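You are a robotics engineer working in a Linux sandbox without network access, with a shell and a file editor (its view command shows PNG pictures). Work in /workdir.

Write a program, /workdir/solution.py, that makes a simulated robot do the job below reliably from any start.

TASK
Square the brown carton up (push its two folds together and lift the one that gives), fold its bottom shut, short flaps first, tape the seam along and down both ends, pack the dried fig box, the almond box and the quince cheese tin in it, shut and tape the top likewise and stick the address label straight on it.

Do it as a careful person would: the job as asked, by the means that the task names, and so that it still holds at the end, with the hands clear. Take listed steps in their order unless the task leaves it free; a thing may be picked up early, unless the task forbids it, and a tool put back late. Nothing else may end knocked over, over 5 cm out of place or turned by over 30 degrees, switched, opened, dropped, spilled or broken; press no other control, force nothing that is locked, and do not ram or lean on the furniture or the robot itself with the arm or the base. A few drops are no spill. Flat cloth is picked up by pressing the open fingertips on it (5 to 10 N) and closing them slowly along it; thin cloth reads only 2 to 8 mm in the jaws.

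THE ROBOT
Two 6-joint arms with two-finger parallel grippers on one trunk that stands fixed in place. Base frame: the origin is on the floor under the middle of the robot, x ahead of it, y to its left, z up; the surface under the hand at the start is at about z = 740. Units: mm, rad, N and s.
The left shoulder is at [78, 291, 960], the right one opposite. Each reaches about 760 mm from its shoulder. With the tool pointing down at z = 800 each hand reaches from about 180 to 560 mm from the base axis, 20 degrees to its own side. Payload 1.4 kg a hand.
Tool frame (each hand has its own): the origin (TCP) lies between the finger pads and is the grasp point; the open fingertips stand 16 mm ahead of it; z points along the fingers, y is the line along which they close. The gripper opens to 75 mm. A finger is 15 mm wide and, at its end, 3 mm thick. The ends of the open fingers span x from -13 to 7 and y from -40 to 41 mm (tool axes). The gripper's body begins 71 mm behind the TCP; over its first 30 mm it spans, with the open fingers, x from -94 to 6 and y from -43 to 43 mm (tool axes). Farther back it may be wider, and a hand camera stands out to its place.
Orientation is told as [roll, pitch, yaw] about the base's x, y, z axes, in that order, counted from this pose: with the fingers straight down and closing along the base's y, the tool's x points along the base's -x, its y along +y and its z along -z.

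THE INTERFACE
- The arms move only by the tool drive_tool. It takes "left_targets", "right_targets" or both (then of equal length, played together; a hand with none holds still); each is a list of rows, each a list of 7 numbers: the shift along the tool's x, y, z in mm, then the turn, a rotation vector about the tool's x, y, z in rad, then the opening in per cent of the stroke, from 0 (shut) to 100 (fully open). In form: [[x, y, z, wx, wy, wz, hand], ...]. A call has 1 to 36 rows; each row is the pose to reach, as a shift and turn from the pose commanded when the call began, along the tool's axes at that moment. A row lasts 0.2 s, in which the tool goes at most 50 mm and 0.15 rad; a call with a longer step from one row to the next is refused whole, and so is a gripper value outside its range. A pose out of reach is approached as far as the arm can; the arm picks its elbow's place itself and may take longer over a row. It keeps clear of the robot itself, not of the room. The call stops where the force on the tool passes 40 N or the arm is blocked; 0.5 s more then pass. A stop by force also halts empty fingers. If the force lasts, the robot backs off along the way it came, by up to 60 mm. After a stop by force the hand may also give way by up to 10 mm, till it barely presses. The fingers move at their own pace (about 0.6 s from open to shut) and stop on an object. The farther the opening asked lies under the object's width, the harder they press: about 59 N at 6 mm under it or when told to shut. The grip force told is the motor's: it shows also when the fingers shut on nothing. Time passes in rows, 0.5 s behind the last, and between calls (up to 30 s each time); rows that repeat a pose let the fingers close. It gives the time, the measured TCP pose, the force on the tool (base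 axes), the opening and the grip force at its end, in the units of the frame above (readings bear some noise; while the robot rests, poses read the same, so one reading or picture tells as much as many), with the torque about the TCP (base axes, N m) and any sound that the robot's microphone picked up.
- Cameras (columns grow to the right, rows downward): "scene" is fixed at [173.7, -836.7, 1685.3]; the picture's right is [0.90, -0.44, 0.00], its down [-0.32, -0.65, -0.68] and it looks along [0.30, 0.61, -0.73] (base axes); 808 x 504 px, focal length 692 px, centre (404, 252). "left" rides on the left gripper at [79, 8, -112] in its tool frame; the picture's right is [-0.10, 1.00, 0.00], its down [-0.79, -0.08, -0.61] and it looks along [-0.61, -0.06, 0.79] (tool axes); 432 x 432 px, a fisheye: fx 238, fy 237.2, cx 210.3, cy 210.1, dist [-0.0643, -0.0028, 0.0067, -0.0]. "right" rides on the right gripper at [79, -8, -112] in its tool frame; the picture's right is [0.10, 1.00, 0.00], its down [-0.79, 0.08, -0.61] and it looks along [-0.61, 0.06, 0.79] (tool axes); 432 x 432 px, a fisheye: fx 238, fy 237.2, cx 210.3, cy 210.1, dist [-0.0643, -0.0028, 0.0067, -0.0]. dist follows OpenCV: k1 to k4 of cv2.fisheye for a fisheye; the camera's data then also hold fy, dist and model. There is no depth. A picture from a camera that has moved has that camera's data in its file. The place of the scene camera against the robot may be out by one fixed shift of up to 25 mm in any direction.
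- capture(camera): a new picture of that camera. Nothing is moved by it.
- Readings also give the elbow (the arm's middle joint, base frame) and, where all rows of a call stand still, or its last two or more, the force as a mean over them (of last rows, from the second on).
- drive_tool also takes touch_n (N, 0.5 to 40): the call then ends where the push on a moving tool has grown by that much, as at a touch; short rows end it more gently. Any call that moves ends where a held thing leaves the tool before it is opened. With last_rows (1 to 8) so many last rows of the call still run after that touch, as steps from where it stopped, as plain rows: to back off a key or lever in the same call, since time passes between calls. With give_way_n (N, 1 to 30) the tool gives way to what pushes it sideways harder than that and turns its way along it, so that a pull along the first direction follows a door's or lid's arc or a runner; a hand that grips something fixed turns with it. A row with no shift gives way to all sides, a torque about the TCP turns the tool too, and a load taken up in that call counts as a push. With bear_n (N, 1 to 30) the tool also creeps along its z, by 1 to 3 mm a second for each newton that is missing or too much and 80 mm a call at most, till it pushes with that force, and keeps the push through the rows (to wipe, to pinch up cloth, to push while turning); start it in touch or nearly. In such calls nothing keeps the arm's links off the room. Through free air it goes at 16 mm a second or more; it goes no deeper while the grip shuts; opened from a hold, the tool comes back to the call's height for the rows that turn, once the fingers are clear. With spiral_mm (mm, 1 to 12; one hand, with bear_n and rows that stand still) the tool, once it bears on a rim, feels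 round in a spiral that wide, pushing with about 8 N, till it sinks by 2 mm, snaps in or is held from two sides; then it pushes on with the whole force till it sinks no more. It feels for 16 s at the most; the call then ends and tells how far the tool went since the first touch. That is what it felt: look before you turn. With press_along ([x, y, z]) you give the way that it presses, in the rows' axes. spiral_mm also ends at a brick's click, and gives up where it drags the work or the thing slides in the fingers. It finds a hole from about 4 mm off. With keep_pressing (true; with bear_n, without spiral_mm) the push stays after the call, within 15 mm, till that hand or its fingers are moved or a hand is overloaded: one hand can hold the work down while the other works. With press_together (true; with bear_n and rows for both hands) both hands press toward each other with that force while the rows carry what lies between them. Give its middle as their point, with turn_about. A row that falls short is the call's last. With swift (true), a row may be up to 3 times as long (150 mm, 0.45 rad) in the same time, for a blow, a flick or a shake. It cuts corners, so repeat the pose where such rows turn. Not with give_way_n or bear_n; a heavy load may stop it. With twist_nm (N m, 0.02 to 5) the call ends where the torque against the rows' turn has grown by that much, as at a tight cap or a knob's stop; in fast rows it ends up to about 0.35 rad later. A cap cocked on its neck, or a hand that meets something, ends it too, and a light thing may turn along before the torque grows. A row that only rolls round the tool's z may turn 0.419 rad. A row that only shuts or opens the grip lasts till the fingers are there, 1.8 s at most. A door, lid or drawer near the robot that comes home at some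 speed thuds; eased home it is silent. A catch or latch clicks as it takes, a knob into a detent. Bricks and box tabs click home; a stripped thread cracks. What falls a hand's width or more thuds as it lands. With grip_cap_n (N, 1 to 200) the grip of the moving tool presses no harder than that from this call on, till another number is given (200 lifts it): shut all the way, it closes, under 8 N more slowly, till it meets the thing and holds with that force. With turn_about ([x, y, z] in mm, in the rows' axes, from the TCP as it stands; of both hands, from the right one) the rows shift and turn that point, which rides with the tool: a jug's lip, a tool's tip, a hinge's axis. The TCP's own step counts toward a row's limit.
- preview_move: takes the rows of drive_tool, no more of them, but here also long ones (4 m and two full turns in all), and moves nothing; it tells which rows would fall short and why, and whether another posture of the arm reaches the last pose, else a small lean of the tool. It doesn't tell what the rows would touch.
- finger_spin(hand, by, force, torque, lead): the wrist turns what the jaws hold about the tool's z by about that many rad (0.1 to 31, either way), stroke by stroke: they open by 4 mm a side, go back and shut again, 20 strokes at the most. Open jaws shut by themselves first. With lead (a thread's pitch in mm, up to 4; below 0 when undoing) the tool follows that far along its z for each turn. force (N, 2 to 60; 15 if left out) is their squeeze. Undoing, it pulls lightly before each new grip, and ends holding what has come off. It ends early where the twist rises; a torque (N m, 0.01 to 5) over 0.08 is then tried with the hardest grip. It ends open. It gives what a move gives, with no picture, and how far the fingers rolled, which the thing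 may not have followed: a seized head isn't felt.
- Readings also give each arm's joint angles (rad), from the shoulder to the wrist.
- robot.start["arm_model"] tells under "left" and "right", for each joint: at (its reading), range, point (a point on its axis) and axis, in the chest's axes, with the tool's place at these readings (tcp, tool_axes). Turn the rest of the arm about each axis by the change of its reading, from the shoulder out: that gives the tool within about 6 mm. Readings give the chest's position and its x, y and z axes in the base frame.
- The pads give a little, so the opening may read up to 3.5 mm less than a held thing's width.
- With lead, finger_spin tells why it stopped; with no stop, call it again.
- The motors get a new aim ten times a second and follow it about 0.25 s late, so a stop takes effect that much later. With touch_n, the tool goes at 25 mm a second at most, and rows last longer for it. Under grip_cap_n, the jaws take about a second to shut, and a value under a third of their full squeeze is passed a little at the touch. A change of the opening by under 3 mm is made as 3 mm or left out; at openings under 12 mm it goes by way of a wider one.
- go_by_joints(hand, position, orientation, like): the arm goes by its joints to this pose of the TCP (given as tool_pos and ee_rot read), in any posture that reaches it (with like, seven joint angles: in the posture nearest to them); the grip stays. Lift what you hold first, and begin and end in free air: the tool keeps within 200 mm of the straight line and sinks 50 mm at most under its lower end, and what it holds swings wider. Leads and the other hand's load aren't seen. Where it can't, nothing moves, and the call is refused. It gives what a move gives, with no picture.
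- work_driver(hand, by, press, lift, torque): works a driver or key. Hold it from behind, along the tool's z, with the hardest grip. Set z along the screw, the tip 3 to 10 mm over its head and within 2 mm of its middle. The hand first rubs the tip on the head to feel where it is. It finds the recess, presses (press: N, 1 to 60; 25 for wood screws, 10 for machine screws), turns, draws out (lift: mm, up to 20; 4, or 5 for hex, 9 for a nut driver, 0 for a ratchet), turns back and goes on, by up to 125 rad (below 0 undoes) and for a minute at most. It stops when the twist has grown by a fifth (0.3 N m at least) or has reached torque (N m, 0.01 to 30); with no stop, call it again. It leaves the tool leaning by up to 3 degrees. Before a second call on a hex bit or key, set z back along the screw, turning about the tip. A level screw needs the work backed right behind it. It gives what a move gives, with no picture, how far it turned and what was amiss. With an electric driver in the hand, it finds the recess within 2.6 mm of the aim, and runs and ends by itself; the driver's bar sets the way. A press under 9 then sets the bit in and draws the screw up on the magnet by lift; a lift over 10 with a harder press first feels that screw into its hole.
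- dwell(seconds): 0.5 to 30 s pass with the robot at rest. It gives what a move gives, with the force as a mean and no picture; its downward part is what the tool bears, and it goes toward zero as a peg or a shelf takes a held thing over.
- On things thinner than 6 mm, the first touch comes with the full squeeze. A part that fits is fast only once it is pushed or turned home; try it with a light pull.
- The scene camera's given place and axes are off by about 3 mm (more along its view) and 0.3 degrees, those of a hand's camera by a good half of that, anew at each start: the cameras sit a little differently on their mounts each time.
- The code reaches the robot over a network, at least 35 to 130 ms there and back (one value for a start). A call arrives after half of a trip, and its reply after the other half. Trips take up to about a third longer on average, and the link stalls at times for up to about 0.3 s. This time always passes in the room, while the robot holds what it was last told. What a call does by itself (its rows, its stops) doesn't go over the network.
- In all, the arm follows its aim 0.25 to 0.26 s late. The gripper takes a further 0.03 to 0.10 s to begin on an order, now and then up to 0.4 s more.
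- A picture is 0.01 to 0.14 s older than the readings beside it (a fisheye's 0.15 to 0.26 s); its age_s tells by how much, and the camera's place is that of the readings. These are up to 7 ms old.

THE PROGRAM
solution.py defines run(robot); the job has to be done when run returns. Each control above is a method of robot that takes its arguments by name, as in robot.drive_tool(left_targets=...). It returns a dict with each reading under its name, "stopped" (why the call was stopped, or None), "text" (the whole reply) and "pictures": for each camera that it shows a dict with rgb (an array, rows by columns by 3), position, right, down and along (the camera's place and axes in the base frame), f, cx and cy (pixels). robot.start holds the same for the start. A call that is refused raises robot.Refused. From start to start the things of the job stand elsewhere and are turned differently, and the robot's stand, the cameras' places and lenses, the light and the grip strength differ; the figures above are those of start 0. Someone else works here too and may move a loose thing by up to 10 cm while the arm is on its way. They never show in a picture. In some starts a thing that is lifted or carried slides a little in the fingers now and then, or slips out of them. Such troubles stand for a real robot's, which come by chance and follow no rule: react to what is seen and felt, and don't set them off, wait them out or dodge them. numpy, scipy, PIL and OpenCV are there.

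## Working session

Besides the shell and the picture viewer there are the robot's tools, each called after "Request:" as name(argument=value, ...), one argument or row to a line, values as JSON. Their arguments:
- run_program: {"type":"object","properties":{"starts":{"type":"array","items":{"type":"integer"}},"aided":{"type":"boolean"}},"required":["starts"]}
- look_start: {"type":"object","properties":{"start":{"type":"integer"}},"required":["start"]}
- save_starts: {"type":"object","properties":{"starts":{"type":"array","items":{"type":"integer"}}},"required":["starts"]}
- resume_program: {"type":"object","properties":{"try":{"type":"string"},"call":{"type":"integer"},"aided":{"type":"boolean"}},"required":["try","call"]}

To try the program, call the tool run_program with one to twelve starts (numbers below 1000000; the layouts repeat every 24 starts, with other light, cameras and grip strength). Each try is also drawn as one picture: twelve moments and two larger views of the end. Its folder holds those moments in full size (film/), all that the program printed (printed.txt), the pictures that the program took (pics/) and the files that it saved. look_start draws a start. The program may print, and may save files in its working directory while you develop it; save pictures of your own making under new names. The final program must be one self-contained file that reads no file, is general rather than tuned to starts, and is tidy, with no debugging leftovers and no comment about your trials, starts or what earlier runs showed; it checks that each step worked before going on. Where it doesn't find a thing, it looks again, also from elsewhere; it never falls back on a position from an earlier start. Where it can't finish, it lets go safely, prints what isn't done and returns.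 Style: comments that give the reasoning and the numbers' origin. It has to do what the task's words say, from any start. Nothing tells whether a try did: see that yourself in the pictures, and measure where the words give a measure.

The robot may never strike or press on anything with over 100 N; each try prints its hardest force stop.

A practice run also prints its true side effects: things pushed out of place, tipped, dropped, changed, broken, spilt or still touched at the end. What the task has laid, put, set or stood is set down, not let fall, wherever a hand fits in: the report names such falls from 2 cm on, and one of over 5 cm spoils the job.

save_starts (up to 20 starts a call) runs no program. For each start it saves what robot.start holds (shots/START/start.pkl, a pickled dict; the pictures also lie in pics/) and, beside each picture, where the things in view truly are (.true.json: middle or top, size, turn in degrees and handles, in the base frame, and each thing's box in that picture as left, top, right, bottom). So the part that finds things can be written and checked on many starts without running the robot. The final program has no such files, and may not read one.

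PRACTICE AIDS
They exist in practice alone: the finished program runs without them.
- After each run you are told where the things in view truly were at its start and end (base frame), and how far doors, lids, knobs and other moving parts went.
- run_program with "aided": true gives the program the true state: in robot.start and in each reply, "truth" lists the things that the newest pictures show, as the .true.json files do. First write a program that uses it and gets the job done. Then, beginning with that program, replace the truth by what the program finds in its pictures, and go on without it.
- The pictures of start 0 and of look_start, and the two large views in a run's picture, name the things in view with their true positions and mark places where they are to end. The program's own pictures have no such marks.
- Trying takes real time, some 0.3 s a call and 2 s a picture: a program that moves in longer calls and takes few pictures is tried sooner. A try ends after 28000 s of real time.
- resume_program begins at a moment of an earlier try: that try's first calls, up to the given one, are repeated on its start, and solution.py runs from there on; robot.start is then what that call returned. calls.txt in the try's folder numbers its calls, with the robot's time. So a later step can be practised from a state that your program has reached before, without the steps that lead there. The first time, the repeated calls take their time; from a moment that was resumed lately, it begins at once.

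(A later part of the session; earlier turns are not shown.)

```bash
cd /workdir && cat src/b_rig.py
```

```text
# ---------------------------------------------------------------- moving the arms

# Measured by reversing each joint in free air: how far it stays behind its command, and its play behind the reading.
DRAG = vec(0.28, 0.62, 0.52, 0.33, 0.48, 0.40) * DEG
PLAY = vec(0.18, 0.03, 0.03, 0.03, 0.06, 0.09) * DEG
RUB = vec(0, 0, 0, 0.11, 0.11, 0.11)         # the share of a carried load that adds to the wrist's friction
STIFFNESS = vec(80, 80, 80, 10, 10, 10)      # N m/rad, from the give under known loads
TIP = vec(-1, 0, 16)                         # middle of the fingertips, tool frame
OPEN = 75.0
STAND = Box((-50, 0, 600), np.eye(3), (450, 1000, 600))     # the plate that carries the arms


def to(p=None, R=None, gap=None, push=None):
    """A waypoint: TCP, tool axes, opening (mm) and the force to press with; None keeps what was."""
    return [p, R, gap, push]


def tip_at(point, R, spot=TIP, gap=None, push=None):
    """The waypoint that puts a spot of the tool (or of what it holds) on a point."""
    return to(point - R @ spot, R, gap, push)


def backed(way, by, gap=None):
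    """The waypoint this far back along the fingers."""
    return to(way[0] - by * way[1][:, 2], way[1], gap)


HIGH = to(vec(330, 440, 1280), axes(vec(1, 0.3, -0.3), -Z))       # where the left hand lets the right arm pass under it


def camera_axes(data):
    return np.column_stack([data['right'], data['down'], data['along']])


class Arm:
    """What is known of one arm. All poses but `sent` are true ones, with the reading errors taken out."""

    def __init__(self, hand):
        self.hand = hand
        self.offset, self.shift, self.eye = np.zeros(6), np.zeros(3), np.zeros(6)     # joints, base, camera mount
        self.fixing = None              # the camera's place and axes in the tool frame, as told
        self.wood = (0.3, 0.6, 85)      # the table's redness, yellowness and brightness in this hand's camera
        self.sense = np.zeros(6)        # the way each joint last moved, -1 to 1
        self.trim = np.zeros(6)         # what is left of the following error
        self.gap, self.push, self.spot = OPEN, np.zeros(3), TIP
        self.load = None                # weight (N) and its place in the tool frame
        self.holding = self.held = None     # a held thing's name, and balls that cover it
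        self.grip = None                # the hand's pose in that thing's frame
        self.width = None               # the opening on a held thing
        self.aim = self.sent = None
        self.unsure = False             # a stop has left the robot's command only roughly known

    def empty(self):
        self.load = self.holding = self.held = self.width = None
        self.spot = TIP

    def joints(self, p, R):
        return ik(self.hand, p - self.shift, R)[0]

    def pose(self, q):
        p, R = fk(self.hand, q)
        return p + self.shift, R

    def strain(self, q, push):
        """How far the joints give under the load and a push."""
        torque = joint_torque(self.hand, q, push, self.spot)
        if self.load is not None:
            torque = torque + joint_torque(self.hand, q, self.load[0] * Z, self.load[1])
        return torque / STIFFNESS

    def lead(self, q, sense, push):
        """How far the command has to lie beyond a true posture: reading error, strain and friction."""
        strain = self.strain(q, push)
        return (DRAG + PLAY + RUB * abs(strain) * (self.load is not None)) * sense + strain + self.trim - self.offset

    def guess_command(self, q):
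        self.unsure, self.sent = True, fk(self.hand, q)
        self.aim = self.pose(q - self.lead(q + self.offset, self.sense, self.push))

    def reach(self, p, R, push=NOTHING):
        """Margin (rad) to the joints' ends, which hold for the command."""
        q, margin = ik(self.hand, p - self.shift, R)
        if np.min(margin) < -0.1:
            return -1.0
        return float(np.min(ik(self.hand, *fk(self.hand, q - self.offset + self.strain(q, push)))[1]))

    def balls(self, q, gap=None):
        gap = self.gap if gap is None else gap
        centres, radii = arm_balls(self.hand, q, max(gap, self.width or 0), self.held)
        return centres + self.shift, radii

    def commanded(self, q, push, gap=None):
        """The arm as the robot's own guard sees it, which refuses rows that bring the two within some 15 mm."""
        return arm_balls(self.hand, q - self.offset + self.strain(q, push), self.gap if gap is None else gap)

    def along(self, ways):
        """The postures and pushes of a list of waypoints."""
        return (self.joints(np.array([w[0] for w in ways]), np.array([w[1] for w in ways])),
                np.array([NOTHING if w[3] is None else w[3] for w in ways]))


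class Rig:
    """Both arms, driven in true poses, and the things that free moves keep away from."""

    def __init__(self, robot):
        self.robot, self.reply = robot, robot.start
        self.carton, self.table, self.things = None, None, {}
        self.homes = {}                 # where each thing lay when it was first lifted
        self.touched = set()            # the flaps that may have been bent since they were last seen
        self.arm = {h: Arm(h) for h in HANDS}
        self.rng = np.random.default_rng(0)
        for h in HANDS:
            self.arm[h].sent = self.arm[h].aim = p, R = self.read(h)
            camera = self.reply['pictures'][h]
            self.arm[h].fixing = (camera['position'] - p) @ R, R.T @ camera_axes(camera)

    def read(self, hand):
        roll, pitch, yaw = self.reply[hand + '_ee_rot']
        return vec(*self.reply[hand + '_tool_pos']), Rz(yaw) @ Ry(pitch) @ Rx(roll) @ DOWN

    def posture(self, hand):
        arm = self.arm[hand]
        return ik(hand, *self.read(hand))[0] + arm.offset - PLAY * arm.sense

    def at(self, hand):
        return self.arm[hand].pose(self.posture(hand))

    def point(self, hand, spot=TIP):
        p, R = self.at(hand)
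        return p + R @ spot

    def miss(self, hand):
        """How far the hand's spot stands from its aim. A push that meets nothing takes it 3 mm a newton too far."""
        arm = self.arm[hand]
        return self.point(hand, arm.spot) - arm.aim[0] - arm.aim[1] @ arm.spot

    def opening(self, hand):
        return self.reply[hand + '_grip_width']

    def wait(self, seconds):
        self.reply = self.robot.dwell(seconds=seconds)

    def check_grip(self, hand, what):
        """The pads give, so a held thing reads up to 3.5 mm narrower than it is."""
        if not -min(6, 0.8 * self.arm[hand].width) < self.opening(hand) - self.arm[hand].width < 5:
            raise Retry(f'the {what} is not in the {hand} hand')

    def grip(self, hand, gap, cap=200):
        self.reply = self.robot.drive_tool(**{hand + '_targets': [[0, 0, 0, 0, 0, 0, gap / OPEN * 100]]},
                                           grip_cap_n=cap)
        self.arm[hand].gap = gap
        if self.trouble():        # letting go under strain, the robot puts its command where the hand is
            self.arm[hand].guess_command(ik(hand, *self.read(hand))[0])

    def trouble(self):
        """Why the last call was stopped or fell short, if it did."""
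        return self.reply['stopped'] or ' '.join(str(text) for key, text in self.reply.items() if 'out of reach' in key)

    def steps(self, ways, speed, turn):
        """Cuts the waypoints of one or both hands into rows that keep in step."""
        rows = {h: [] for h in ways}
        last = {h: [*self.arm[h].aim, self.arm[h].gap, self.arm[h].push] for h in ways}
        for i in range(max(map(len, ways.values()))):
            goal = {h: [old if new is None else new for new, old in zip(w[min(i, len(w) - 1)], last[h])]
                    for h, w in ways.items()}
            spin = {h: rotvec(last[h][1].T @ goal[h][1]) for h in ways}
            n = max(int(np.ceil(max(norm(goal[h][0] - last[h][0]) / speed, norm(spin[h]) / turn,
                                    norm(goal[h][3] - last[h][3]) / 2, 1) - 1e-6)) for h in ways)
            for h in ways:
                a, b = last[h], goal[h]
                rows[h] += [(a[0] + (b[0] - a[0]) * t, a[1] @ rot(spin[h] * t), b[2], a[3] + (b[3] - a[3]) * t)
                            for t in np.arange(1, n + 1) / n]
            last = goal
        return rows

    def go(self, left=None, right=None, speed=25, turn=0.1, hold=0):
        """Straight moves through the waypoints; speed (mm) and turn (rad) are per row."""
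        ways = {h: w for h, w in zip(HANDS, (left, right)) if w is not None}
        rows = self.steps(ways, speed, turn)
        self.play({h: r + r[-1:] * hold for h, r in rows.items()})

    def move(self, hand, *ways, **options):
        self.go(**{hand: list(ways)}, **options)

    def shift(self, hand, by, **options):
        self.move(hand, to(self.arm[hand].aim[0] + by), **options)

    def commands(self, rows):
        """For each row: the pose to send, the joints' sense, and its number. The lead may split a step in two."""
        plan = {h: [] for h in rows}
        state = {h: (self.arm[h].joints(*self.arm[h].aim), self.arm[h].sense, ik(h, *self.arm[h].sent)[0])
                 for h in rows}
        for i in range(min(35, *map(len, rows.values()))):
            new, parts = {}, 1
            for h, (before, sense, sent) in state.items():
                q = self.arm[h].joints(*rows[h][i][:2])
                sense = np.clip(sense + (q - before) / (0.15 * DEG), -1, 1)
                new[h] = q, sense, q + self.arm[h].lead(q, sense, rows[h][i][3])
                (p0, R0), (p1, R1) = fk(h, sent), fk(h, new[h][2])
                parts = max(parts, int(np.ceil(max(norm(p1 - p0) / 47, norm(rotvec(R0.T @ R1)) / 0.125))))
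            for h in rows:
                plan[h] += [(*fk(h, q), new[h][1], i) for q in np.linspace(state[h][2], new[h][2], parts + 1)[1:]]
            state = new
        return plan

    def braced(self, hand, entry, row):
        """The same posture with the elbow pulling against its friction, and shoulder and wrist resting on theirs.

        The robot may take the arm for blocked if a call ends with the tool more than 25 mm and 4 mm a newton behind
        its command. The gun on a level hand just about does that; braced, the lag is less and the force reads more.
        """
        arm, (p, R, sense, i) = self.arm[hand], entry
        q = arm.joints(*row[:2])
        strain = arm.strain(q, row[3])
        if arm.load is None or norm(fk(hand, q + strain)[0] - fk(hand, q)[0]) < 25:
            return entry
        new = np.where(abs(strain * STIFFNESS) > 0.3, np.sign(strain) * (1, -1.3, 1.3, -2.5, -1, -1), sense)
        return *fk(hand, ik(hand, p, R)[0] + arm.lead(q, new, row[3]) - arm.lead(q, sense, row[3])), new, i

    def play(self, rows):
        """Sends the rows. A stop ends the step, but for the robot's notice that something has left an empty hand."""
        while all(rows.values()):
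            plan, targets = self.commands(rows), {}
            # A call ends before it has turned by 1.9 rad, where rotation vectors stop adding up well.
            beyond = [[norm(rotvec(self.arm[h].sent[1].T @ R)) > 1.9 for _, R, *_ in plan[h]] for h in plan]
            count = min(35, *(np.argmax(flags + [True]) for flags in beyond))
            for h in plan:
                following = plan[h][count][3] if plan[h][count:] else plan[h][-1][3] + 1
                plan[h] = plan[h][:count]
                if any(self.arm[k].load for k in plan):
                    plan[h].append(self.braced(h, plan[h][-1], rows[h][plan[h][-1][3]]))
                p0, R0 = self.arm[h].sent
                targets[h + '_targets'] = [[*R0.T @ (p - p0), *rotvec(R0.T @ R), rows[h][i][2] / OPEN * 100]
                                           for p, R, _, i in plan[h]]
            self.reply = self.robot.drive_tool(**targets)
            stopped = self.trouble()
            row = re.search(r'row (\d+)', stopped)
            for h in plan:
                arm, done = self.arm[h], plan[h][:int(row.group(1))] if row else plan[h]
                start = done[-2][:2] if done[1:] else arm.sent
                p, R, arm.sense, i = done[-1]
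                arm.sent, arm.aim, (arm.gap, arm.push) = (p, R), rows[h][i][:2], rows[h][i][2:]
                if stopped:
                    self.after_stop(h, start)
                    following = i
            if 'measured one' in stopped:
                self.after_reset()
            if stopped and ('left the tool' not in stopped or any(self.arm[h].width for h in rows)):
                raise Retry(stopped)
            rows = {h: rest[following:] for h, rest in rows.items()}

    def after_stop(self, hand, start):
        """A stop leaves the command on the row's line as far as the tool got (0.1 rad count as 30 mm)."""
        arm, (p, R) = self.arm[hand], self.read(hand)
        line, spin = arm.sent[0] - start[0], rotvec(start[1].T @ arm.sent[1])
        got = ((p - start[0]) @ line + 9e4 * rotvec(start[1].T @ R) @ spin) / max(line @ line + 9e4 * spin @ spin, 1e-9)
        arm.guess_command(ik(hand, start[0] + line * got, start[1] @ rot(spin * np.clip(got, 0, 1)))[0])

    def after_reset(self):
        """Some stops put the commands of both hands on their measured poses. A load then sags by 3/4 of its strain."""
        for hand, arm in self.arm.items():
            q, arm.push = ik(hand, *self.read(hand))[0], NOTHING
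            arm.guess_command(q + 0.75 * arm.strain(q, NOTHING))

    def settle(self, hand):
        """In free air: takes out what is left of the following error."""
        arm = self.arm[hand]
        arm.trim = np.clip(arm.trim + arm.joints(*arm.aim) - self.posture(hand), -0.1, 0.1)
        self.move(hand, to(), hold=1)

    def anchor(self, hand):
        """In free air: sets the robot's command to a known pose, as all rows count from it."""
        arm = self.arm[hand]
        angles = Rotation.from_matrix(arm.sent[1] @ DOWN).as_euler('xyz')
        with suppress(self.robot.Refused):
            self.reply = self.robot.go_by_joints(hand=hand, position=arm.sent[0].tolist(), orientation=angles.tolist(),
                                                 like=self.reply[hand + '_joint angles'])
            arm.unsure = False

    # -- free moves

    def room(self, without=()):
        """The boxes of the carton's boards and of all things on the table, but for the named ones."""
        without = [*without, *(arm.holding for arm in self.arm.values())]
        boxes = [box for name, box in self.things.items() if name not in without]
        return boxes + (self.carton.boxes(without) if self.carton else [])

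    def clearance(self, hand, q, boxes, gap=None, other=True, push=NOTHING):
        """For each posture, the least gap to the table, the stand, the boxes and, with a margin, the other arm.

        other is True for the other arm where it stands, or the waypoints that it is going to pass.
        """
        arm, mate = self.arm[hand], self.arm[OTHER[hand]]
        centres, radii = arm.balls(q, gap)
        gaps = [centres[..., 2] - radii - TABLE] + [b.distance(centres) - radii for b in boxes]
        least = np.minimum(np.min(gaps, 0).min(-1), (STAND.distance(centres - arm.shift) - radii)[..., :-2].min(-1))
        if other:
            ways = [to(*mate.aim, mate.gap, mate.push)] if other is True else other
            theirs, pushes = mate.along(ways)
            least = np.min([least, apart((centres, radii), mate.balls(theirs, ways[0][2])) - 10,
                            apart(arm.commanded(q, push, gap), mate.commanded(theirs, pushes, ways[0][2])) - 20], 0)
        return least

    def judge(self, hand, ways, boxes, gap=None, other=True):
        """Least joint margin (rad) and least gap (mm) over a list of waypoints."""
        q, push = self.arm[hand].along(ways)
        reach = self.arm[hand].reach(np.array([w[0] for w in ways]), np.array([w[1] for w in ways]), push)
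        return reach, float(self.clearance(hand, q, boxes, gap, other, push).min()) if reach >= 0 else -1e3

    def choose(self, hand, options, plan, boxes, gap=None, room=8, other=True):
        """The option whose waypoints leave 0.15 rad at the joints and `room` mm around the arm, or come nearest.

        Each option begins with its cost, in shares of these margins; `plan` makes the waypoints of the rest.
        Returns the share that is reached, and the option.
        """
        best = -np.inf, -np.inf, None
        for cost, *option in sorted(options, key=lambda o: o[0]):
            if 1 - cost <= best[0]:
                break
            reach, clear = self.judge(hand, plan(*option), boxes, gap, other)
            share = min(reach / 0.15, clear / room, 1)
            if share - cost > best[0]:
                best = share - cost, share, option
        return best[1:]

    def route(self, hand, goal, gap):
        """A path in joint space that keeps 20 mm off everything, or less close to its two ends."""
        arm, boxes = self.arm[hand], self.room()
        start = arm.joints(*arm.aim)
        ends = [(q, float(self.clearance(hand, q, boxes, gap))) for q in (start, goal)]
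        reach = min(0.03, arm.reach(*arm.aim) - 1e-3, arm.reach(*arm.pose(goal)) - 1e-3)

        def free(a, b):
            q = np.linspace(a, b, int(np.abs(b - a).max() / 0.03) + 2)
            need = np.min([np.full(len(q), 20.0)] + [c - 1 + 15 * np.abs(q - e).max(1) for e, c in ends], 0)
            p, R = arm.pose(q)
            return (np.abs(arm.joints(p, R) - q).max() < 1e-3 and arm.reach(p, R) >= reach
                    and bool((self.clearance(hand, q, boxes, gap) >= need).all()))

        if free(start, goal):
            return [start, goal]
        # Two trees grow toward each other (RRT-connect); the path is then cut short.
        trees = [[(start, None)], [(goal, None)]]
        low, high = np.minimum(start, goal) - 0.7, np.maximum(start, goal) + 0.7
        for attempt in range(1500):
            mine, theirs = trees[attempt % 2], trees[1 - attempt % 2]
            wish = self.rng.uniform(np.maximum(low, RANGE[:, 0]), np.minimum(high, RANGE[:, 1]))
            near = min(mine, key=lambda node: norm(node[0] - wish))
            new = near[0] + (wish - near[0]) * min(1, self.rng.uniform(0.08, 0.6) / norm(wish - near[0]))
            if not free(near[0], new):
                continue
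            mine.append((new, near))
            meet = min(theirs, key=lambda node: norm(node[0] - new))
            if free(new, meet[0]):
                break
        else:
            raise Retry(f'the {hand} arm finds no free way')
        halves = []
        for node in ((mine[-1], meet) if attempt % 2 == 0 else (meet, mine[-1])):
            halves.append([])
            while node:
                halves[-1].append(node[0])
                node = node[1]
        path = halves[0][::-1] + halves[1]
        for _ in range(40):
            i, j = sorted(self.rng.integers(0, len(path) - 1, 2))
            a, b = (path[k] + (path[k + 1] - path[k]) * self.rng.random() for k in (i, j))
            if i < j and free(a, b):
                path = path[:i + 1] + [a, b] + path[j + 1:]
        return path

    def travel(self, hand, way, pace=1.0):
        """Takes one hand to a waypoint through free air. The fingers open only there, where they have room."""
        arm = self.arm[hand]
        gap = arm.gap if way[2] is None else way[2]
        if arm.reach(way[0], way[1]) < 0.02:
            raise Retry(f'the {hand} arm cannot reach {np.round(way[0])}')
        if arm.unsure:
            self.anchor(hand)
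        arm.trim = np.zeros(6)
        path = self.route(hand, arm.joints(way[0], way[1]), arm.gap)
        fine = np.vstack([np.linspace(a, b, 40) for a, b in zip(path, path[1:])])
        p, R = arm.pose(fine)
        turn = np.linalg.norm(Rotation.from_matrix(np.swapaxes(R[:-1], 1, 2) @ R[1:]).as_rotvec(), axis=1)
        # Rows of 36 mm or 0.11 rad leave room for the lead under the call's limits; the ends are eased.
        cost = np.r_[0, np.cumsum(np.maximum(np.linalg.norm(np.diff(p, axis=0), axis=1) / 36, turn / 0.11))] / pace
        share = np.r_[0.5, np.ones(max(int(np.ceil(cost[-1] - 1.1)), 0)), 0.6]
        marks = np.cumsum(share) / share.sum() * cost[-1]
        p, R = arm.pose(np.column_stack([np.interp(marks, cost, column) for column in fine.T]))
        rows = [(a, b, min(gap, arm.gap), NOTHING) for a, b in zip(p, R)]
        self.play({hand: rows + [(p[-1], R[-1], gap, NOTHING)] * int(gap > arm.gap)})
        if np.abs(arm.joints(*arm.aim) - self.posture(hand)).max() > 0.08:       # friction explains up to 0.05 rad
            self.anchor(hand)

    def come(self, hand, way):
        """Travels to a waypoint and comes to rest exactly there."""
        self.travel(hand, way)
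        self.settle(hand)

    def rest(self, *hands):
        """Takes the hands to their own sides, above all things and out of each other's way."""
        for hand in hands:
            place = vec(310, 330 * SIDE[hand], 985)
            if norm(self.arm[hand].aim[0] - place) > 30:
                self.travel(hand, to(place, DOWN, self.arm[hand].gap if self.arm[hand].width else OPEN))

    def back_off(self, hand):
        """After trouble: stops pressing, lets go of any flap, and takes the straight way out that has most room."""
        arm = self.arm[hand]
        if arm.width and self.opening(hand) < arm.width - 8:
            if arm.holding in self.things:        # it has slipped out, and is looked for under the hand first
                thing = self.things[arm.holding]
                below = self.point(hand, arm.load[1])
                self.things[arm.holding] = thing.at(vec(*below[:2], thing.p[2]), thing.yaw)
            arm.empty()
        elif arm.width and not arm.holding:
            arm.empty()
            self.grip(hand, 35)
        arm.trim, (p, R) = np.zeros(6), self.at(hand)
        ways = [[to(p + unit(d) * far, R) for far in (15, 35, 60)]
                for d in [Z, -R[:, 2]] + [lift * Z + level(a) for lift in (0.3, 1.5) for a in np.arange(8) * np.pi / 4]]
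        room = lambda way: sum(min(self.judge(hand, [w], self.room())[1], 30) for w in way)
        if self.clearance(hand, self.posture(hand), self.room()) < 15 or arm.push.any():
            self.move(hand, to(push=NOTHING), max(ways, key=room)[-1], speed=10)


def persistent(step):
    """Lets a step begin again when it meets trouble. Each step starts from what was last seen."""
    @wraps(step)
    def tries(rig, *args):
        for _ in range(5):
            try:
                return step(rig, *args)
            except Retry as trouble:
                last = trouble
                recover(rig)
        raise GiveUp(str(last))
    return tries


def recover(rig):
    """Frees both hands and looks at the carton. A hand that is stopped again gets another turn."""
    for _ in range(3):
        for hand in HANDS * 2:
            with suppress(Retry):
                rig.back_off(hand)
        with suppress(Retry):
            if rig.arm['right'].aim[0][1] > 50:       # it lies under the left arm, which has to make way first
                rig.travel('left', HIGH)
                rig.rest('right')
            return look(rig, 'left' if rig.arm['right'].holding or rig.arm['left'].aim[0][1] < 200 else 'right')
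```

```bash
cd /workdir && ls runs | tail -15; ls runs/089_start135; grep -n -i "block" runs/089_start135/printed.txt runs/089_start135/calls.txt runs/089_start141/calls.txt | cut -c1-300; cat dev/S | head -40
```

```text
088_start96
088_start97
088_start98
089_start123
089_start126
089_start130
089_start131
089_start132
089_start135
089_start136
089_start137
089_start138
089_start140
089_start141
089_start142
calls.txt
film
film.png
log.pkl
log.txt
pics
printed.txt
solution.py
#!/usr/bin/env python3
# S run : one summary per start
import sys,glob,re
for f in sorted(glob.glob(f'/workdir/runs/{sys.argv[1]}*/log.txt'),key=lambda f:int(re.search(r'start(\d+)',f).group(1))):
    step=''; out=[]; mark=''; n=''; lab=''
    for l in open(f):
        s=l.strip(); m=re.match(r'([a-z_]+) .*t=\d+ #(\d+)',s)
        if m: step=m.group(1)+(' '+s.split()[2][:6] if m.group(1) in('take','crease','overbend') else ''); n=m.group(2)
        k=re.search(r'\[#(\d+)',s); n=k.group(1) if k else n
        if s.startswith('== mark'): mark=s.split()[2]
        elif s.startswith('!!RETRY'): out.append(f"{step}#{n}: "+re.sub(r'stopped in |; the commanded.*|the ','',s[8:])[:48])
        elif s.startswith(('Stopped','Not done')) or 'Error' in s: out.append(s[:70].upper())
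        elif s.startswith('>>') and 'snap' not in s and 'rip' not in s and not('overbend' in step and 'left the tool' in s): 
            t=f"{step}{s.split()[1]}: "+re.sub(r'the |heard : ','',s.split(' ',3)[3])[:44]
            if not out or out[-1].split(':')[1][:20]!=t.split(':')[1][:20]: out.append(t)
        elif '] label (' in s or '] label None' in s: lab=s.split('true')[1].replace('array','').replace('np.float64','')
        elif s.startswith('END'): end=s[4:]
    tapes=sum(l.strip().startswith('lay_tape') for l in open(f))
    print(f.split('/')[-2].split('_')[1][5:],mark,end,'tapes',tapes,re.sub(r'[ ()]+',' ',lab),*['\n    '+o for o in out[:int(sys.argv[2]) if sys.argv[2:] else 9]])
```

```bash
cd /workdir && grep -n -i "block" -B14 -A8 runs/089_start135/log.txt | cut -c1-260 | head -70; grep -n -i "block" -B10 -A8 runs/089_start141/log.txt | cut -c1-260 | head -50
```

```text
247-overbend left left t=1372 #607
248-   choose l 1.00 (4d -40 10d)
249-     [#611 l] c=[ 464 -112  797] yaw 4.8 skew 92 UP n0 l53 f-0 r94 m155 s0.75 | err [ 6 -4  0] [-0.1  0.2 -0.3] sk-0 0 2 -1 2
250-   STOP #613 stopped in row 6 (left hand): the held thing left the tool; the commanded pose is now the measured one
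251-   choose l 1.00 (0d 0d 45d 1)
252-     [#620 l] c=[ 460 -113  795] yaw 4.4 skew 91 UP n1 l91 f0 r95 m194 s0.70 | err [ 2 -2 -3] [-0.2  0.1  0. ] sk-1 1 -2 -0 2
253-   choose l 1.00 (0d 0d 0d 1)
254-     [#625 l] c=[ 462 -113  798] yaw 4.5 skew 92 UP n-0 l93 f-0 r93 m197 s0.81 | err [ 4 -2  0] [-0.1 -0.4  0.2] sk-0 -1 1 -1 1
255-      => left 91 (true 92)
256-shift_open ([ 461 -110] 4d) 8 t=1430 #625
257-bend_long far t=1430 #625
258-   choose l 0.98 (1 75d 85 75d)
259-   choose r -333.33 (-1 60d 70 85d)
260-     [#629 l] c=[ 459 -115  796] yaw 3.2 skew 92 UP n-0 l91 f1 r94 m98 s0.83 | err [ 1 -4 -1] [-0.6  0.1 -1.1] sk-1 -0 -1 1 1
261:   STOP #632 stopped in row 32 (left hand): the arm was blocked; the commanded pose is now the measured one
262:  !!RETRY stopped in row 32 (left hand): the arm was blocked; the commanded pose is now the measured one
263- choose l 1.00 (0d 0d 45d 1)
264-     [#640 l] c=[ 460 -113  795] yaw 4.4 skew 92 UP n1 l91 f38 r95 m188 s0.68 | err [ 3 -2 -2] [-0.1  0.1  0. ] sk-1 0 -1 0 2
265- choose l 1.00 (0d 0d 0d 1)
266-     [#645 l] c=[ 462 -113  797] yaw 4.3 skew 92 UP n-0 l93 f37 r94 m183 s0.79 | err [ 4 -2  0] [-0.2 -0.4 -0.1] sk-0 -1 1 -1 1
267-      => far 38 (true 38)
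268-shift_open ([ 461 -110] 4d) 30 t=1479 #645
269-crease right near t=1479 #645
270-   choose r 1.00 (14d 0d 1 0)
227-   choose l 1.00 (0d 0d 45d 1)
228-     [#559 l] c=[ 457 -108  796] yaw 4.9 skew 92 UP n-1 l95 f-1 r94 m208 s0.75 | err [ 4 -4 -1] [-0.1  0.  -0.2] sk-0 -0 0 -1 1
229-   choose l 1.00 (0d 0d 0d 1)
230-     [#564 l] c=[ 456 -106  798] yaw 5.5 skew 92 UP n1 l96 f-1 r94 m218 s0.90 | err [ 3 -1  1] [-0.4 -0.   0.4] sk-0 1 1 -2 2
231-      => left 95 (true 95)
232-shift_open ([ 461 -110] 4d) 8 t=1298 #564
233-bend_long far t=1298 #564
234-   choose l 0.98 (1 75d 85 75d)
235-   choose r -333.33 (-1 60d 70 85d)
236-     [#568 l] c=[ 457 -105  797] yaw 3.9 skew 92 UP n-0 l95 f-2 r94 m101 s0.73 | err [ 4 -1  0] [-0.3 -0.  -1.1] sk-0 0 -0 -2 1
237:   STOP #571 stopped in row 32 (left hand): the arm was blocked; the commanded pose is now the measured one
238:  !!RETRY stopped in row 32 (left hand): the arm was blocked; the commanded pose is now the measured one
239- choose l 1.00 (0d 0d 45d 1)
240-     [#579 l] c=[ 456 -106  796] yaw 3.9 skew 92 UP n-1 l95 f38 r94 m205 s0.74 | err [ 5 -4 -1] [-0.1  0.1  0.1] sk-1 -1 -0 -0 1
241- choose l 1.00 (0d 0d 0d 1)
242-     [#584 l] c=[ 454 -103  797] yaw 4.3 skew 92 UP n1 l96 f36 r94 m194 s0.84 | err [ 3 -1  0] [-0.4  0.1  0.4] sk-0 1 0 -2 2
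243-      => far 37 (true 38)
244-shift_open ([ 461 -110] 4d) 30 t=1345 #584
245-crease right near t=1345 #584
246-   choose r 1.00 (14d 0d 1 0)
```

```bash
cd /workdir && cat dev/calls.py | head -40; python3 dev/calls.py 089_start135 left 628 636; python3 dev/calls.py 089_start141 left 567 573; grep -n "bend_long" -A4 runs/089_start136/log.txt | cut -c1-160
```

```text
import pickle,sys,numpy as np
run,h,a,b=sys.argv[1],sys.argv[2],int(sys.argv[3]),int(sys.argv[4]); d=pickle.load(open(f'/workdir/runs/{run}/log.pkl','rb')); P={(p['n'],p['h']):p for p in d.get('plays',[])}
for e in d['log']:
    if a<=e['n']<=b and e['name']!='capture':
        r=e['r']; p=P.get((e['n'],h)); f=lambda v:np.round(v).astype(int)
        print(e['n'],[w for w in p['who'] if w not in('w','go','move','tries')][:1] if p else '-',f(r[h+'_tool_pos']),f(np.degrees(r[h+'_ee_rot'])),'F',f(r[h+'_wrist_force']),'w',r[h+'_grip_width'],'miss',f(p['miss']) if p else '',r.get('heard') or '')
628 ['settle'] [528  38 916] [ -8 -73 -78] F [-2  1  0] w 40.3 miss [ 0  1 -1] 
630 ['grip_flap'] [531 -23 906] [  1 -74 -88] F [-5  2  0] w 40.3 miss [ 0 -3  2] 
631 ['grip_flap'] [533 -24 907] [  2 -74 -88] F [-3  1  0] w 2.9 miss [ 1 -4  3] 
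632 - [477 -29 856] [  84  -14 -161] F [2 0 0] w 2.9 miss  
633 - [480 -29 868] [  86  -12 -161] F [ 0  0 -1] w 34.8 miss  
634 ['back_off'] [480   7 914] [  86  -13 -160] F [ 2 -1 -2] w 34.8 miss [ 0  0 -4] 
635 - [480   8 917] [  86  -12 -161] F [ 4 -2 -4] w 34.8 miss  
636 - [431  44 869] [-52 -59 -15] F [ 2 -2 -4] w 34.8 miss  
567 ['settle'] [519  40 919] [ -6 -76 -81] F [-2  0  1] w 40.0 miss [-2  0 -3] 
569 ['grip_flap'] [526 -11 906] [ -7 -75 -83] F [-5  2  1] w 40.0 miss [-2 -1  0] 
570 ['grip_flap'] [528 -12 906] [ -5 -75 -84] F [-4  2  0] w 2.9 miss [ 0 -2  0] 
571 - [472 -19 856] [  84  -12 -163] F [0 0 1] w 2.9 miss  
572 - [475 -19 867] [  86  -10 -163] F [0 1 1] w 35.0 miss  
573 ['back_off'] [476  16 913] [  85  -11 -162] F [ 1 -2 -4] w 34.8 miss [-1 -1 -5] 
109:bend_long far t=641 #282
110-   choose l 1.00 (1 80d 85 70d)
111-   choose r -333.33 (-1 60d 70 85d)
112-     [#286 l] NO FIT | true c=[449 -88 871] yaw 4.9 skew 88 UP n0 l91 f-6 r95 LOW n? l0 f1 r0
113-   choose l 1.00 (0d 0d 45d 1)
--
260:bend_long far t=1410 #620
261-   choose l 0.98 (1 75d 85 75d)
262-   choose r -333.33 (-1 60d 70 85d)
263-     [#624 l] c=[ 458 -112  795] yaw 4.6 skew 92 UP n0 l93 f-1 r94 m95 s0.70 | err [ 0 -4 -2] [-0.6  0.2 -0.3] sk-0 0 -1 -2 2
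264-   choose l 1.00 (0d 0d 45d 1)
```

```bash
cd /workdir && grep -n "tin is not" -B16 -A14 runs/089_start132/log.txt | cut -c1-240 | head -70; cat src/k_pack.py
```

```text
1-survey  t=0 #0
2-   gauge [-13.  -3.  -0.] carton carton@[ 427 -133] 0 table x>240 y -780..510 fig@[408 106]-9 almond@[288 194]33 tin@[ 322 -389]0 label@[533 195]-1 gun@[ 483 -454]10 leaflet@[ 716 -135]-0
3-== mark survey call 47 t=76 cpu 9
4-park_gun  t=76 #47
5-   choose r 1.00 (([-95 -28  -6] R))
6-   choose r 1.00 (gun@[ 418 -586]35)
7-  take right gun ([-95 -28  -6] R) t=76 #47
8-     [#51] gun@[ 482 -456]10 err [-2.9 -3.4  0.3] -0.1
9-  put right gun@[ 418 -586]35 t=95 #54
10-set_aside tin .. t=104 #61
11-   choose r 1.00 (tin@[ 322 -389]60 ([ 1  0 22] R))
12-   choose r 1.00 (tin@[ 290 -460]115)
13-  take right tin ([ 1  0 22] R) t=104 #61
14-     [#65] tin@[ 320 -390]60 err [-1.4 -1.4 -0.4] -0.0
15:  !!RETRY the tin is not in the right hand
16-   choose r 1.00 (0d 0d 0d 1)
17-     [#72 r] c=[ 423 -135  744] yaw -0.3 skew 2 tilt 89 UP n0 l0 f0 r0 m154 s0.90 | err [-4 -2 -2] [-0.4  0.6 -0.3] sk0 0 0 0 0
18-   choose r 1.00 (tin@[ 320 -390]60 ([ 1  0 22] R))
19-   choose r 1.00 (tin@[ 290 -460]115)
20-  take right tin ([ 1  0 22] R) t=125 #72
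21-     [#75] tin@[ 351 -464]0 err [-0.8 -0.4 -0.1] -0.0
22-  !!RETRY the tin keeps being moved
23-   choose r 1.00 (0d 0d 0d 1)
24-     [#78 r] c=[ 423 -135  744] yaw -0.3 skew 2 tilt 89 UP n0 l0 f0 r0 m151 s0.86 | err [-4 -2 -3] [-0.5  0.6 -0.3] sk0 0 0 0 0
25-   choose r 1.00 (tin@[ 351 -464]220)
26-set_aside almond .. t=134 #78
27-   choose l 1.00 (almond@[288 194]213 ([ 1  0 17] R))
28-   choose l 1.00 (almond@[315 235]166)
29-  take left almond ([ 1  0 17] R) t=134 #78


# ---------------------------------------------------------------- the goods

# Where each is set down: across and along the carton, and the hand's tilt, which keeps it off the far wall. The two
# tall ones stay some 50 mm from the ends, or an overbent short flap would catch on them. For the near ones the hand
# just fits in, with its outer finger at the near wall and the wrist's motor at the far flap's edge.
PLACES = {'fig': (37, -5, 20 * DEG), 'almond': (-20, -53, 2.5 * DEG), 'tin': (-20, 29, 2.5 * DEG)}
# Hand and camera are 203 mm long and only fit in, with 9 mm to spare, when leaning and this far off the middle.
PITCH, OFF_MIDDLE = 18 * DEG, 31


def packing_grip(name):
    return grip_on(GOODS[name], PITCH, 0 if name == 'tin' else OFF_MIDDLE + PLACES[name][1] * SIDE[OWNER[name]])


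def stow(rig, name):
    """Sets the held one of the goods on the carton's floor."""
    hand, size, (across, along, tilt) = OWNER[name], GOODS[name], PLACES[name]
    arm = rig.arm[hand]

    def way(height, aside=0):
        c = rig.carton
        # Above the rim, where the arm is at its longest, the hand leans toward the robot.
        R = c.R @ Ry(-np.interp(height, [45, 130], [tilt, 8 * DEG])) @ Rz(-SIDE[hand] * SQUARE)
        low = size[1] / 2 * abs(np.sin(tilt)) + size[2] / 2 * np.cos(tilt)
        p = c.place(np.interp(height, [45, 130], [across, 5]), along + aside * np.sign(along),
                    2 * BOARD - LID + low + height)
        return to(p + R @ arm.grip[0], R @ arm.grip[1])

    rig.come(hand, way(200))
    measure_grip(rig, hand)
    if has_slid(arm, packing_grip(name)):
        raise Retry(f'the {name} slides in the hand')
    confirm(rig, hand)
    rig.move(hand, way(175), way(130), way(85), speed=12)
    for aside in (0, 7):      # if it meets a neighbour on the way down, it is tried again nearer to the carton's end
        rig.move(hand, way(45, aside), speed=8, hold=1)
        rig.settle(hand)
        rig.check_grip(hand, name)
        rig.move(hand, way(22, aside), speed=7, hold=1)
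        if rig.miss(hand)[2] < 7:
            break
    rig.move(hand, way(4 if across > 0 else 7, aside), speed=7, hold=1)
    rig.check_grip(hand, name)
    way_out = [way(45, aside), way(130), way(175)]
    rig.things[name] = rig.things[name].at(rig.carton.place(across, along, -30), rig.carton.yaw + SQUARE)
    arm.empty()
    rig.move(hand, to(gap=size[1] + 7), hold=3)
    rig.move(hand, *way_out, speed=12, hold=1)


def in_carton(rig, name):
    """Whether a thing that slipped out of the hand in or over the carton shows in it.

    The boxes show by 4 square cm of their colour. In the shade the tin looks like card, so it takes its rim.
    """
    c, hand, kind = rig.carton, OWNER[name], KINDS[name]
    if rig.arm[hand].holding or norm((rig.things[name].p - c.p)[:2]) > 150:
        return False
    picture = view(rig, hand, c.p, vec(0.2, 0.55 * SIDE[hand], 1), 260)
    if name == 'tin':
        p = c.place(0, 0, 2 * BOARD - LID + GOODS[name][2] / 2)
        rim = lambda x: placed(kind.shape, p + x[:3], rot(x[3:]))
        return any(refine(picture, 'brown', rim, (x, y, 0, 0, 0, 0), (6, 6, 4, 0.1, 0.1, 0.01)).share > 0.68
                   for x, y, _ in sweep(picture, 'brown', rim(np.zeros(6)), p, 80, 0, 5))
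    spots = np.array([c.place(x, y, -12) for x, y in product(range(-65, 66, 5), range(-95, 96, 5))])
    return picture.mask(kind.colour)[picture.pixels(picture.project(spots))].sum() > 16


@persistent
def pack(rig, name, place):
    """Packs one of the goods, with the carton at this place."""
    hand, grip = OWNER[name], packing_grip(name)
    if not in_carton(rig, name):
        if has_slid(rig.arm[hand], grip) or not stands_at(rig.carton, place, 20):
            put_back(rig, hand)
        shift_open(rig, place, 20)
        if not rig.arm[hand].holding:
            set_aside(rig, name, rig.carton.boxes())
            rig.things[name] = best_end(rig, name, grip)[1]
            take(rig, hand, name, grip)
        stow(rig, name)
    del rig.things[name]
    look(rig, hand)
```

```bash
cd /workdir && cat src/[a-w]*.py > solution.py && python3 -c "import solution; print(solution.run)" && (python3 -m pyflakes solution.py 2>&1 | head) ; sed -n 1,60p solution.py; cat src/m_job.py; grep -n -i -E "open\(|pickle|truth|start [0-9]|trial|run 0|debug" solution.py
```

```text
<function run at 0x7f5a8747f6a0>
python3.13: No module named pyflakes
"""Squares a flat carton up, shuts and tapes its bottom, packs three goods, shuts and tapes its top and labels it.

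The arms are soft and their readings are out by degrees. So they are first calibrated on the flat carton; all moves
are then planned in true poses, and each command is led by what friction, load and the wanted push will take from it.
Things are found by fitting their edges to the hand cameras' pictures. Each step looks once more before it touches,
checks its result, and begins again from a fresh look if something has slipped or has been moved.
"""
import re
from contextlib import suppress
from copy import copy
from functools import wraps
from itertools import product

import cv2
import numpy as np
from scipy import ndimage
from scipy.optimize import least_squares
from scipy.spatial.transform import Rotation

# ---------------------------------------------------------------- geometry (mm, rad, N; base frame)

X, Y, Z = np.eye(3)
NOTHING = np.zeros(3)
DEG = np.pi / 180
TABLE = 740.0
DOWN = np.diag([-1.0, 1.0, -1.0])       # tool axes with the fingers straight down
HANDS = ('left', 'right')
SIDE = {'left': 1, 'right': -1}
OTHER = {'left': 'right', 'right': 'left'}


class GiveUp(Exception):
    """A step that cannot be done; the text says which."""


class Retry(GiveUp):
    """A step that went wrong, or whose thing was moved, and that may work when begun again."""


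def vec(*a):
    return np.array(a, float)


def norm(v):
    return float(np.linalg.norm(v))


def unit(v):
    return np.asarray(v, float) / np.linalg.norm(v)


def wrap(a, period=2 * np.pi):
    return (a + period / 2) % period - period / 2


def rot(v):
    return cv2.Rodrigues(np.asarray(v, float).reshape(3))[0]


def rotvec(R):


# ---------------------------------------------------------------- the job

# The carton's places (x, y and yaw), chosen for the arms' reach.
BOTTOM = vec(452, -94), 5 * DEG
LEFT_PACKS = vec(425, 20), -14 * DEG
TOP = vec(461, -110), 4.5 * DEG

STEPS = [('find the things', survey),
         ('square the carton up', open_carton),
         ('fold its bottom shut', fold_flaps, BOTTOM),
         ('tape the bottom', seal, BOTTOM),
         ('turn the carton over', turn_over),
         ('pack the fig box', pack, 'fig', LEFT_PACKS),
         ('pack the almond box', pack, 'almond', LEFT_PACKS),
         ('pack the tin', pack, 'tin', TOP),
         ('fold the top shut', fold_flaps, TOP),
         ('tape the top', seal, TOP),
         ('stick the label on', stick_label)]


@persistent
def clear_hands(rig):
    """Sets down what the hands still hold, and takes them away from the work."""
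    for hand in HANDS:
        put_back(rig, hand)
        rig.arm[hand].empty()
    rig.rest(*HANDS)


def attempt(rig, step, *args):
    """Whether a step worked. If not, it says why and frees the hands."""
    try:
        step(rig, *args)
        return True
    except (GiveUp, rig.robot.Refused) as trouble:
        print(f'Stopped: {trouble}.')
    for hand in HANDS:
        with suppress(GiveUp, rig.robot.Refused):
            rig.back_off(hand)
    return False


def run(robot):
    cv2.setNumThreads(1)
    rig, undone = Rig(robot), []
    for what, step, *args in STEPS:
        if undone or not attempt(rig, step, *args):
            undone.append(what)
    if undone:
        attempt(rig, clear_hands)
    if 'gun' in rig.homes and not attempt(rig, return_gun):
        undone.append('put the tape gun back')
    if not attempt(rig, clear_hands):
        undone.append('clear the hands')
    print('Not done: ' + '; '.join(undone) if undone else 'The parcel is packed, taped and labelled.')
1891:def shift_open(rig, place, within=12):
2006:    shift_open(rig, place, 15)
2053:        shift_open(rig, place, 30 if wall == 'near' else 8)
2556:        shift_open(rig, place, 20)
```

Request:
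run_program(
  starts=[216,217,218,220,221,223,224,225,229,230,235,239],
)

```text
start 216: the program ran to its end; ended at 1757 s after 794 calls; force stops 0; side effects: none; picture: runs/090_start216/film.png
truly, at the start (base frame, mm): dried fig box middle [366.0, 179.0, 758.0], turned -112.0 degrees; brown carton inside top [440.0, -5.0, 818.0], turned -90.0 degrees; almond box middle [435.0, 340.0, 757.0], turned -50.0 degrees; quince cheese tin middle [385.0, -335.0, 762.0], turned -90.0 degrees; address label middle [595.0, 250.0, 815.0], turned -90.0 degrees; brown carton back bottom flap middle [396.0, -155.0, 751.0], turned to 0.0 degrees (shut 90.0, open 0.0); brown carton front bottom flap middle [396.0, -5.0, 742.0], turned to 0.0 degrees (shut 90.0, open 0.0); brown carton right bottom flap middle [400.0, -185.0, 744.0], turned to -0.0 degrees (shut 90.0, open 0.0); brown carton left bottom flap middle [400.0, 25.0, 748.0], turned to 0.0 degrees (shut 90.0, open 0.0); brown carton back wall middle [490.0, -155.0, 751.0], turned to 178.0 degrees (shut 90.0, open 0.0); brown carton right wall middle [490.0, -185.0, 744.0], turned to 2.0 degrees (shut 90.0, open 0.0); brown carton left wall middle [490.0, 25.0, 748.0], turned to 2.0 degrees (shut 90.0, open 0.0); label feeder middle [621.0, 250.0, 777.0], turned -90.0 degrees; brown carton left top flap middle [580.0, 25.0, 748.0], turned to 0.0 degrees (shut 90.0, open 0.0); brown carton back top flap middle [584.0, -155.0, 751.0], turned to 0.0 degrees (shut 90.0, open 0.0); brown carton right top flap middle [580.0, -185.0, 744.0], turned to -0.0 degrees (shut 90.0, open 0.0)
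truly, at the end (base frame, mm): brown carton middle [532.0, -98.0, 797.0], turned -85.0 degrees; address label middle [486.0, -100.0, 855.0], turned -176.0 degrees; brown carton right top flap middle [460.0, -176.0, 848.0], turned to 92.4 degrees (shut 90.0, open 0.0); brown carton right wall middle [465.0, -214.0, 797.0], turned to 87.4 degrees (shut 90.0, open 0.0); brown carton back top flap middle [418.0, -113.0, 853.0], turned to 90.2 degrees (shut 90.0, open 0.0); brown carton back wall middle [380.0, -116.0, 797.0], turned to 92.6 degrees (shut 90.0, open 0.0); brown carton front top flap middle [494.0, -101.0, 853.0], turned to 90.2 degrees (shut 90.0, open 0.0); red tape gun middle [515.0, -417.0, 769.0], turned 10.0 degrees; brown carton left top flap middle [452.0, -38.0, 847.0], turned to 92.9 degrees (shut 90.0, open 0.0); label feeder middle [621.0, 250.0, 777.0], turned -90.0 degrees
truly, parts that move: brown carton back bottom flap turns from 90 (shut) to 0 (open) degrees: 0 at the start, -14.5 to 90.4 on the way, 90 at the end; brown carton front bottom flap turns from 90 (shut) to 0 (open) degrees: 0 at the start, -1.2 to 90.4 on the way, 90 at the end; brown carton right bottom flap turns from 90 (shut) to 0 (open) degrees: -0 at the start, -0 to 154 on the way, 89.7 at the end; brown carton left bottom flap turns from 90 (shut) to 0 (open) degrees: 0 at the start, -1.1 to 150.7 on the way, 89.7 at the end; brown carton back wall turns from 90 (shut) to 0 (open) degrees: 178 at the start, 45.9 to 178 on the way, 92.6 at the end; brown carton right wall turns from 90 (shut) to 0 (open) degrees: 2 at the start, 2 to 134.1 on the way, 87.4 at the end; brown carton left wall turns from 90 (shut) to 0 (open) degrees: 2 at the start, 2 to 134.1 on the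 way, 87.4 at the end; brown carton left top flap turns from 90 (shut) to 0 (open) degrees: 0 at the start, -0.1 to 153.1 on the way, 92.9 at the end
The parcel is packed, taped and labelled.

start 217: the program ran to its end; ended at 1702 s after 762 calls; force stops 0; side effects: none; picture: runs/090_start217/film.png
truly, at the start (base frame, mm): brown carton middle [390.0, -7.0, 742.0], turned -80.0 degrees; dried fig box middle [284.0, 257.0, 758.0], turned 46.0 degrees; brown carton inside top [341.0, -16.0, 818.0], turned -80.0 degrees; almond box middle [436.0, 194.0, 757.0], turned 87.0 degrees; quince cheese tin middle [252.0, -309.0, 762.0], turned -74.0 degrees; address label middle [530.0, 266.0, 815.0], turned -76.0 degrees; brown carton back bottom flap middle [324.0, -171.0, 751.0], turned to 0.0 degrees (shut 90.0, open 0.0); brown carton front bottom flap middle [297.0, -23.0, 742.0], turned to 0.0 degrees (shut 90.0, open 0.0); brown carton left bottom flap middle [296.0, 7.0, 748.0], turned to 0.0 degrees (shut 90.0, open 0.0); brown carton right bottom flap middle [333.0, -200.0, 744.0], turned to -0.0 degrees (shut 90.0, open 0.0); brown carton left wall middle [385.0, 23.0, 748.0], turned to 2.0 degrees (shut 90.0, open 0.0); label feeder middle [555.0, 273.0, 777.0], turned -76.0 degrees; brown carton back wall middle [416.0, -154.0, 751.0], turned to 178.0 degrees (shut 90.0, open 0.0); brown carton left top flap middle [473.0, 39.0, 748.0], turned to 0.0 degrees (shut 90.0, open 0.0); brown carton right wall middle [421.0, -184.0, 744.0], turned to 2.0 degrees (shut 90.0, open 0.0); brown carton front top flap middle [482.0, 10.0, 742.0], turned to 0.0 degrees (shut 90.0, open 0.0)
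truly, at the end (base frame, mm): brown carton middle [553.0, -106.0, 797.0], turned -87.0 degrees; address label middle [506.0, -110.0, 855.0], turned -177.0 degrees; brown carton right top flap middle [479.0, -181.0, 848.0], turned to 91.8 degrees (shut 90.0, open 0.0); red tape gun middle [449.0, -353.0, 769.0], turned 25.0 degrees; brown carton right wall middle [482.0, -219.0, 797.0], turned to 87.8 degrees (shut 90.0, open 0.0); brown carton back top flap middle [438.0, -117.0, 853.0], turned to 90.2 degrees (shut 90.0, open 0.0); brown carton back wall middle [400.0, -119.0, 797.0], turned to 92.2 degrees (shut 90.0, open 0.0); label feeder middle [555.0, 273.0, 777.0], turned -76.0 degrees; brown carton front top flap middle [515.0, -108.0, 853.0], turned to 90.2 degrees (shut 90.0, open 0.0); brown carton left top flap middle [475.0, -44.0, 847.0], turned to 93.2 degrees (shut 90.0, open 0.0); brown carton left wall middle [471.0, -6.0, 797.0], turned to 87.8 degrees (shut 90.0, open 0.0)
truly, parts that move: brown carton back bottom flap turns from 90 (shut) to 0 (open) degrees: 0 at the start, -18.2 to 90.4 on the way, 90 at the end; brown carton front bottom flap turns from 90 (shut) to 0 (open) degrees: 0 at the start, -1.5 to 90.4 on the way, 90 at the end; brown carton left bottom flap turns from 90 (shut) to 0 (open) degrees: 0 at the start, -0.4 to 149.6 on the way, 89.7 at the end; brown carton right bottom flap turns from 90 (shut) to 0 (open) degrees: -0 at the start, -0 to 154.3 on the way, 89.7 at the end; brown carton left wall turns from 90 (shut) to 0 (open) degrees: 2 at the start, 2 to 134.4 on the way, 87.8 at the end; brown carton back wall turns from 90 (shut) to 0 (open) degrees: 178 at the start, 45.6 to 178 on the way, 92.2 at the end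; brown carton left top flap turns from 90 (shut) to 0 (open) degrees: 0 at the start, -0.3 to 153.7 on the way, 93.2 at the end; brown carton right wall turns from 90 (shut) to 0 (open) degrees: 2 at the start, 2 to 134.4 on the way, 87.8 at the end
The parcel is packed, taped and labelled.

start 218: the program ran to its end; ended at 1895 s after 851 calls; force stops 0; side effects: almond box was let fall 2 cm into its place; picture: runs/090_start218/film.png
truly, at the start (base frame, mm): brown carton middle [409.0, -38.0, 742.0], turned -28.0 degrees; dried fig box middle [366.0, 202.0, 758.0], turned -120.0 degrees; brown carton inside top [386.0, -81.0, 818.0], turned -28.0 degrees; almond box middle [463.0, 255.0, 757.0], turned 82.0 degrees; quince cheese tin middle [413.0, -243.0, 762.0], turned -103.0 degrees; address label middle [550.0, 263.0, 815.0], turned -94.0 degrees; brown carton left bottom flap middle [340.0, -102.0, 748.0], turned to 0.0 degrees (shut 90.0, open 0.0); brown carton front bottom flap middle [365.0, -120.0, 742.0], turned to 0.0 degrees (shut 90.0, open 0.0); brown carton left wall middle [383.0, -23.0, 748.0], turned to 2.0 degrees (shut 90.0, open 0.0); brown carton left top flap middle [426.0, 56.0, 748.0], turned to 0.0 degrees (shut 90.0, open 0.0); label feeder middle [576.0, 262.0, 777.0], turned -94.0 degrees; brown carton front top flap middle [454.0, 45.0, 742.0], turned to 0.0 degrees (shut 90.0, open 0.0); brown carton back bottom flap middle [496.0, -192.0, 751.0], turned to 0.0 degrees (shut 90.0, open 0.0); brown carton back wall middle [541.0, -109.0, 751.0], turned to 178.0 degrees (shut 90.0, open 0.0); brown carton back top flap middle [586.0, -27.0, 751.0], turned to 0.0 degrees (shut 90.0, open 0.0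); red tape gun middle [482.0, -405.0, 769.0], turned 10.0 degrees
truly, at the end (base frame, mm): brown carton middle [520.0, -96.0, 797.0], turned -86.0 degrees; address label middle [470.0, -102.0, 855.0], turned -176.0 degrees; brown carton right wall middle [452.0, -211.0, 797.0], turned to 88.0 degrees (shut 90.0, open 0.0); brown carton back top flap middle [405.0, -110.0, 853.0], turned to 90.2 degrees (shut 90.0, open 0.0); brown carton back wall middle [367.0, -113.0, 797.0], turned to 92.0 degrees (shut 90.0, open 0.0); red tape gun middle [476.0, -406.0, 769.0], turned 9.0 degrees; brown carton front top flap middle [482.0, -99.0, 853.0], turned to 90.3 degrees (shut 90.0, open 0.0); brown carton left top flap middle [439.0, -36.0, 845.0], turned to 96.0 degrees (shut 90.0, open 0.0); label feeder middle [576.0, 262.0, 777.0], turned -94.0 degrees; brown carton left wall middle [435.0, 2.0, 797.0], turned to 88.0 degrees (shut 90.0, open 0.0)
truly, parts that move: brown carton left bottom flap turns from 90 (shut) to 0 (open) degrees: 0 at the start, -0.9 to 159.6 on the way, 89.7 at the end; brown carton front bottom flap turns from 90 (shut) to 0 (open) degrees: 0 at the start, -2 to 90.6 on the way, 90 at the end; brown carton left wall turns from 90 (shut) to 0 (open) degrees: 2 at the start, 2 to 134.8 on the way, 88 at the end; brown carton left top flap turns from 90 (shut) to 0 (open) degrees: 0 at the start, 0 to 158.1 on the way, 96 at the end; brown carton front top flap turns from 90 (shut) to 0 (open) degrees: 0 at the start, -2 to 90.5 on the way, 90.3 at the end; brown carton back bottom flap turns from 90 (shut) to 0 (open) degrees: 0 at the start, -15.4 to 90.3 on the way, 90 at the end; brown carton back wall turns from 90 (shut) to 0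 (open) degrees: 178 at the start, 45.2 to 178 on the way, 92 at the end; brown carton back top flap turns from 90 (shut) to 0 (open) degrees: 0 at the start, -1 to 90.5 on the way, 90.2 at the end
The parcel is packed, taped and labelled.

start 220: the program ran to its end; ended at 1967 s after 888 calls; force stops 0; side effects: none; picture: runs/090_start220/film.png
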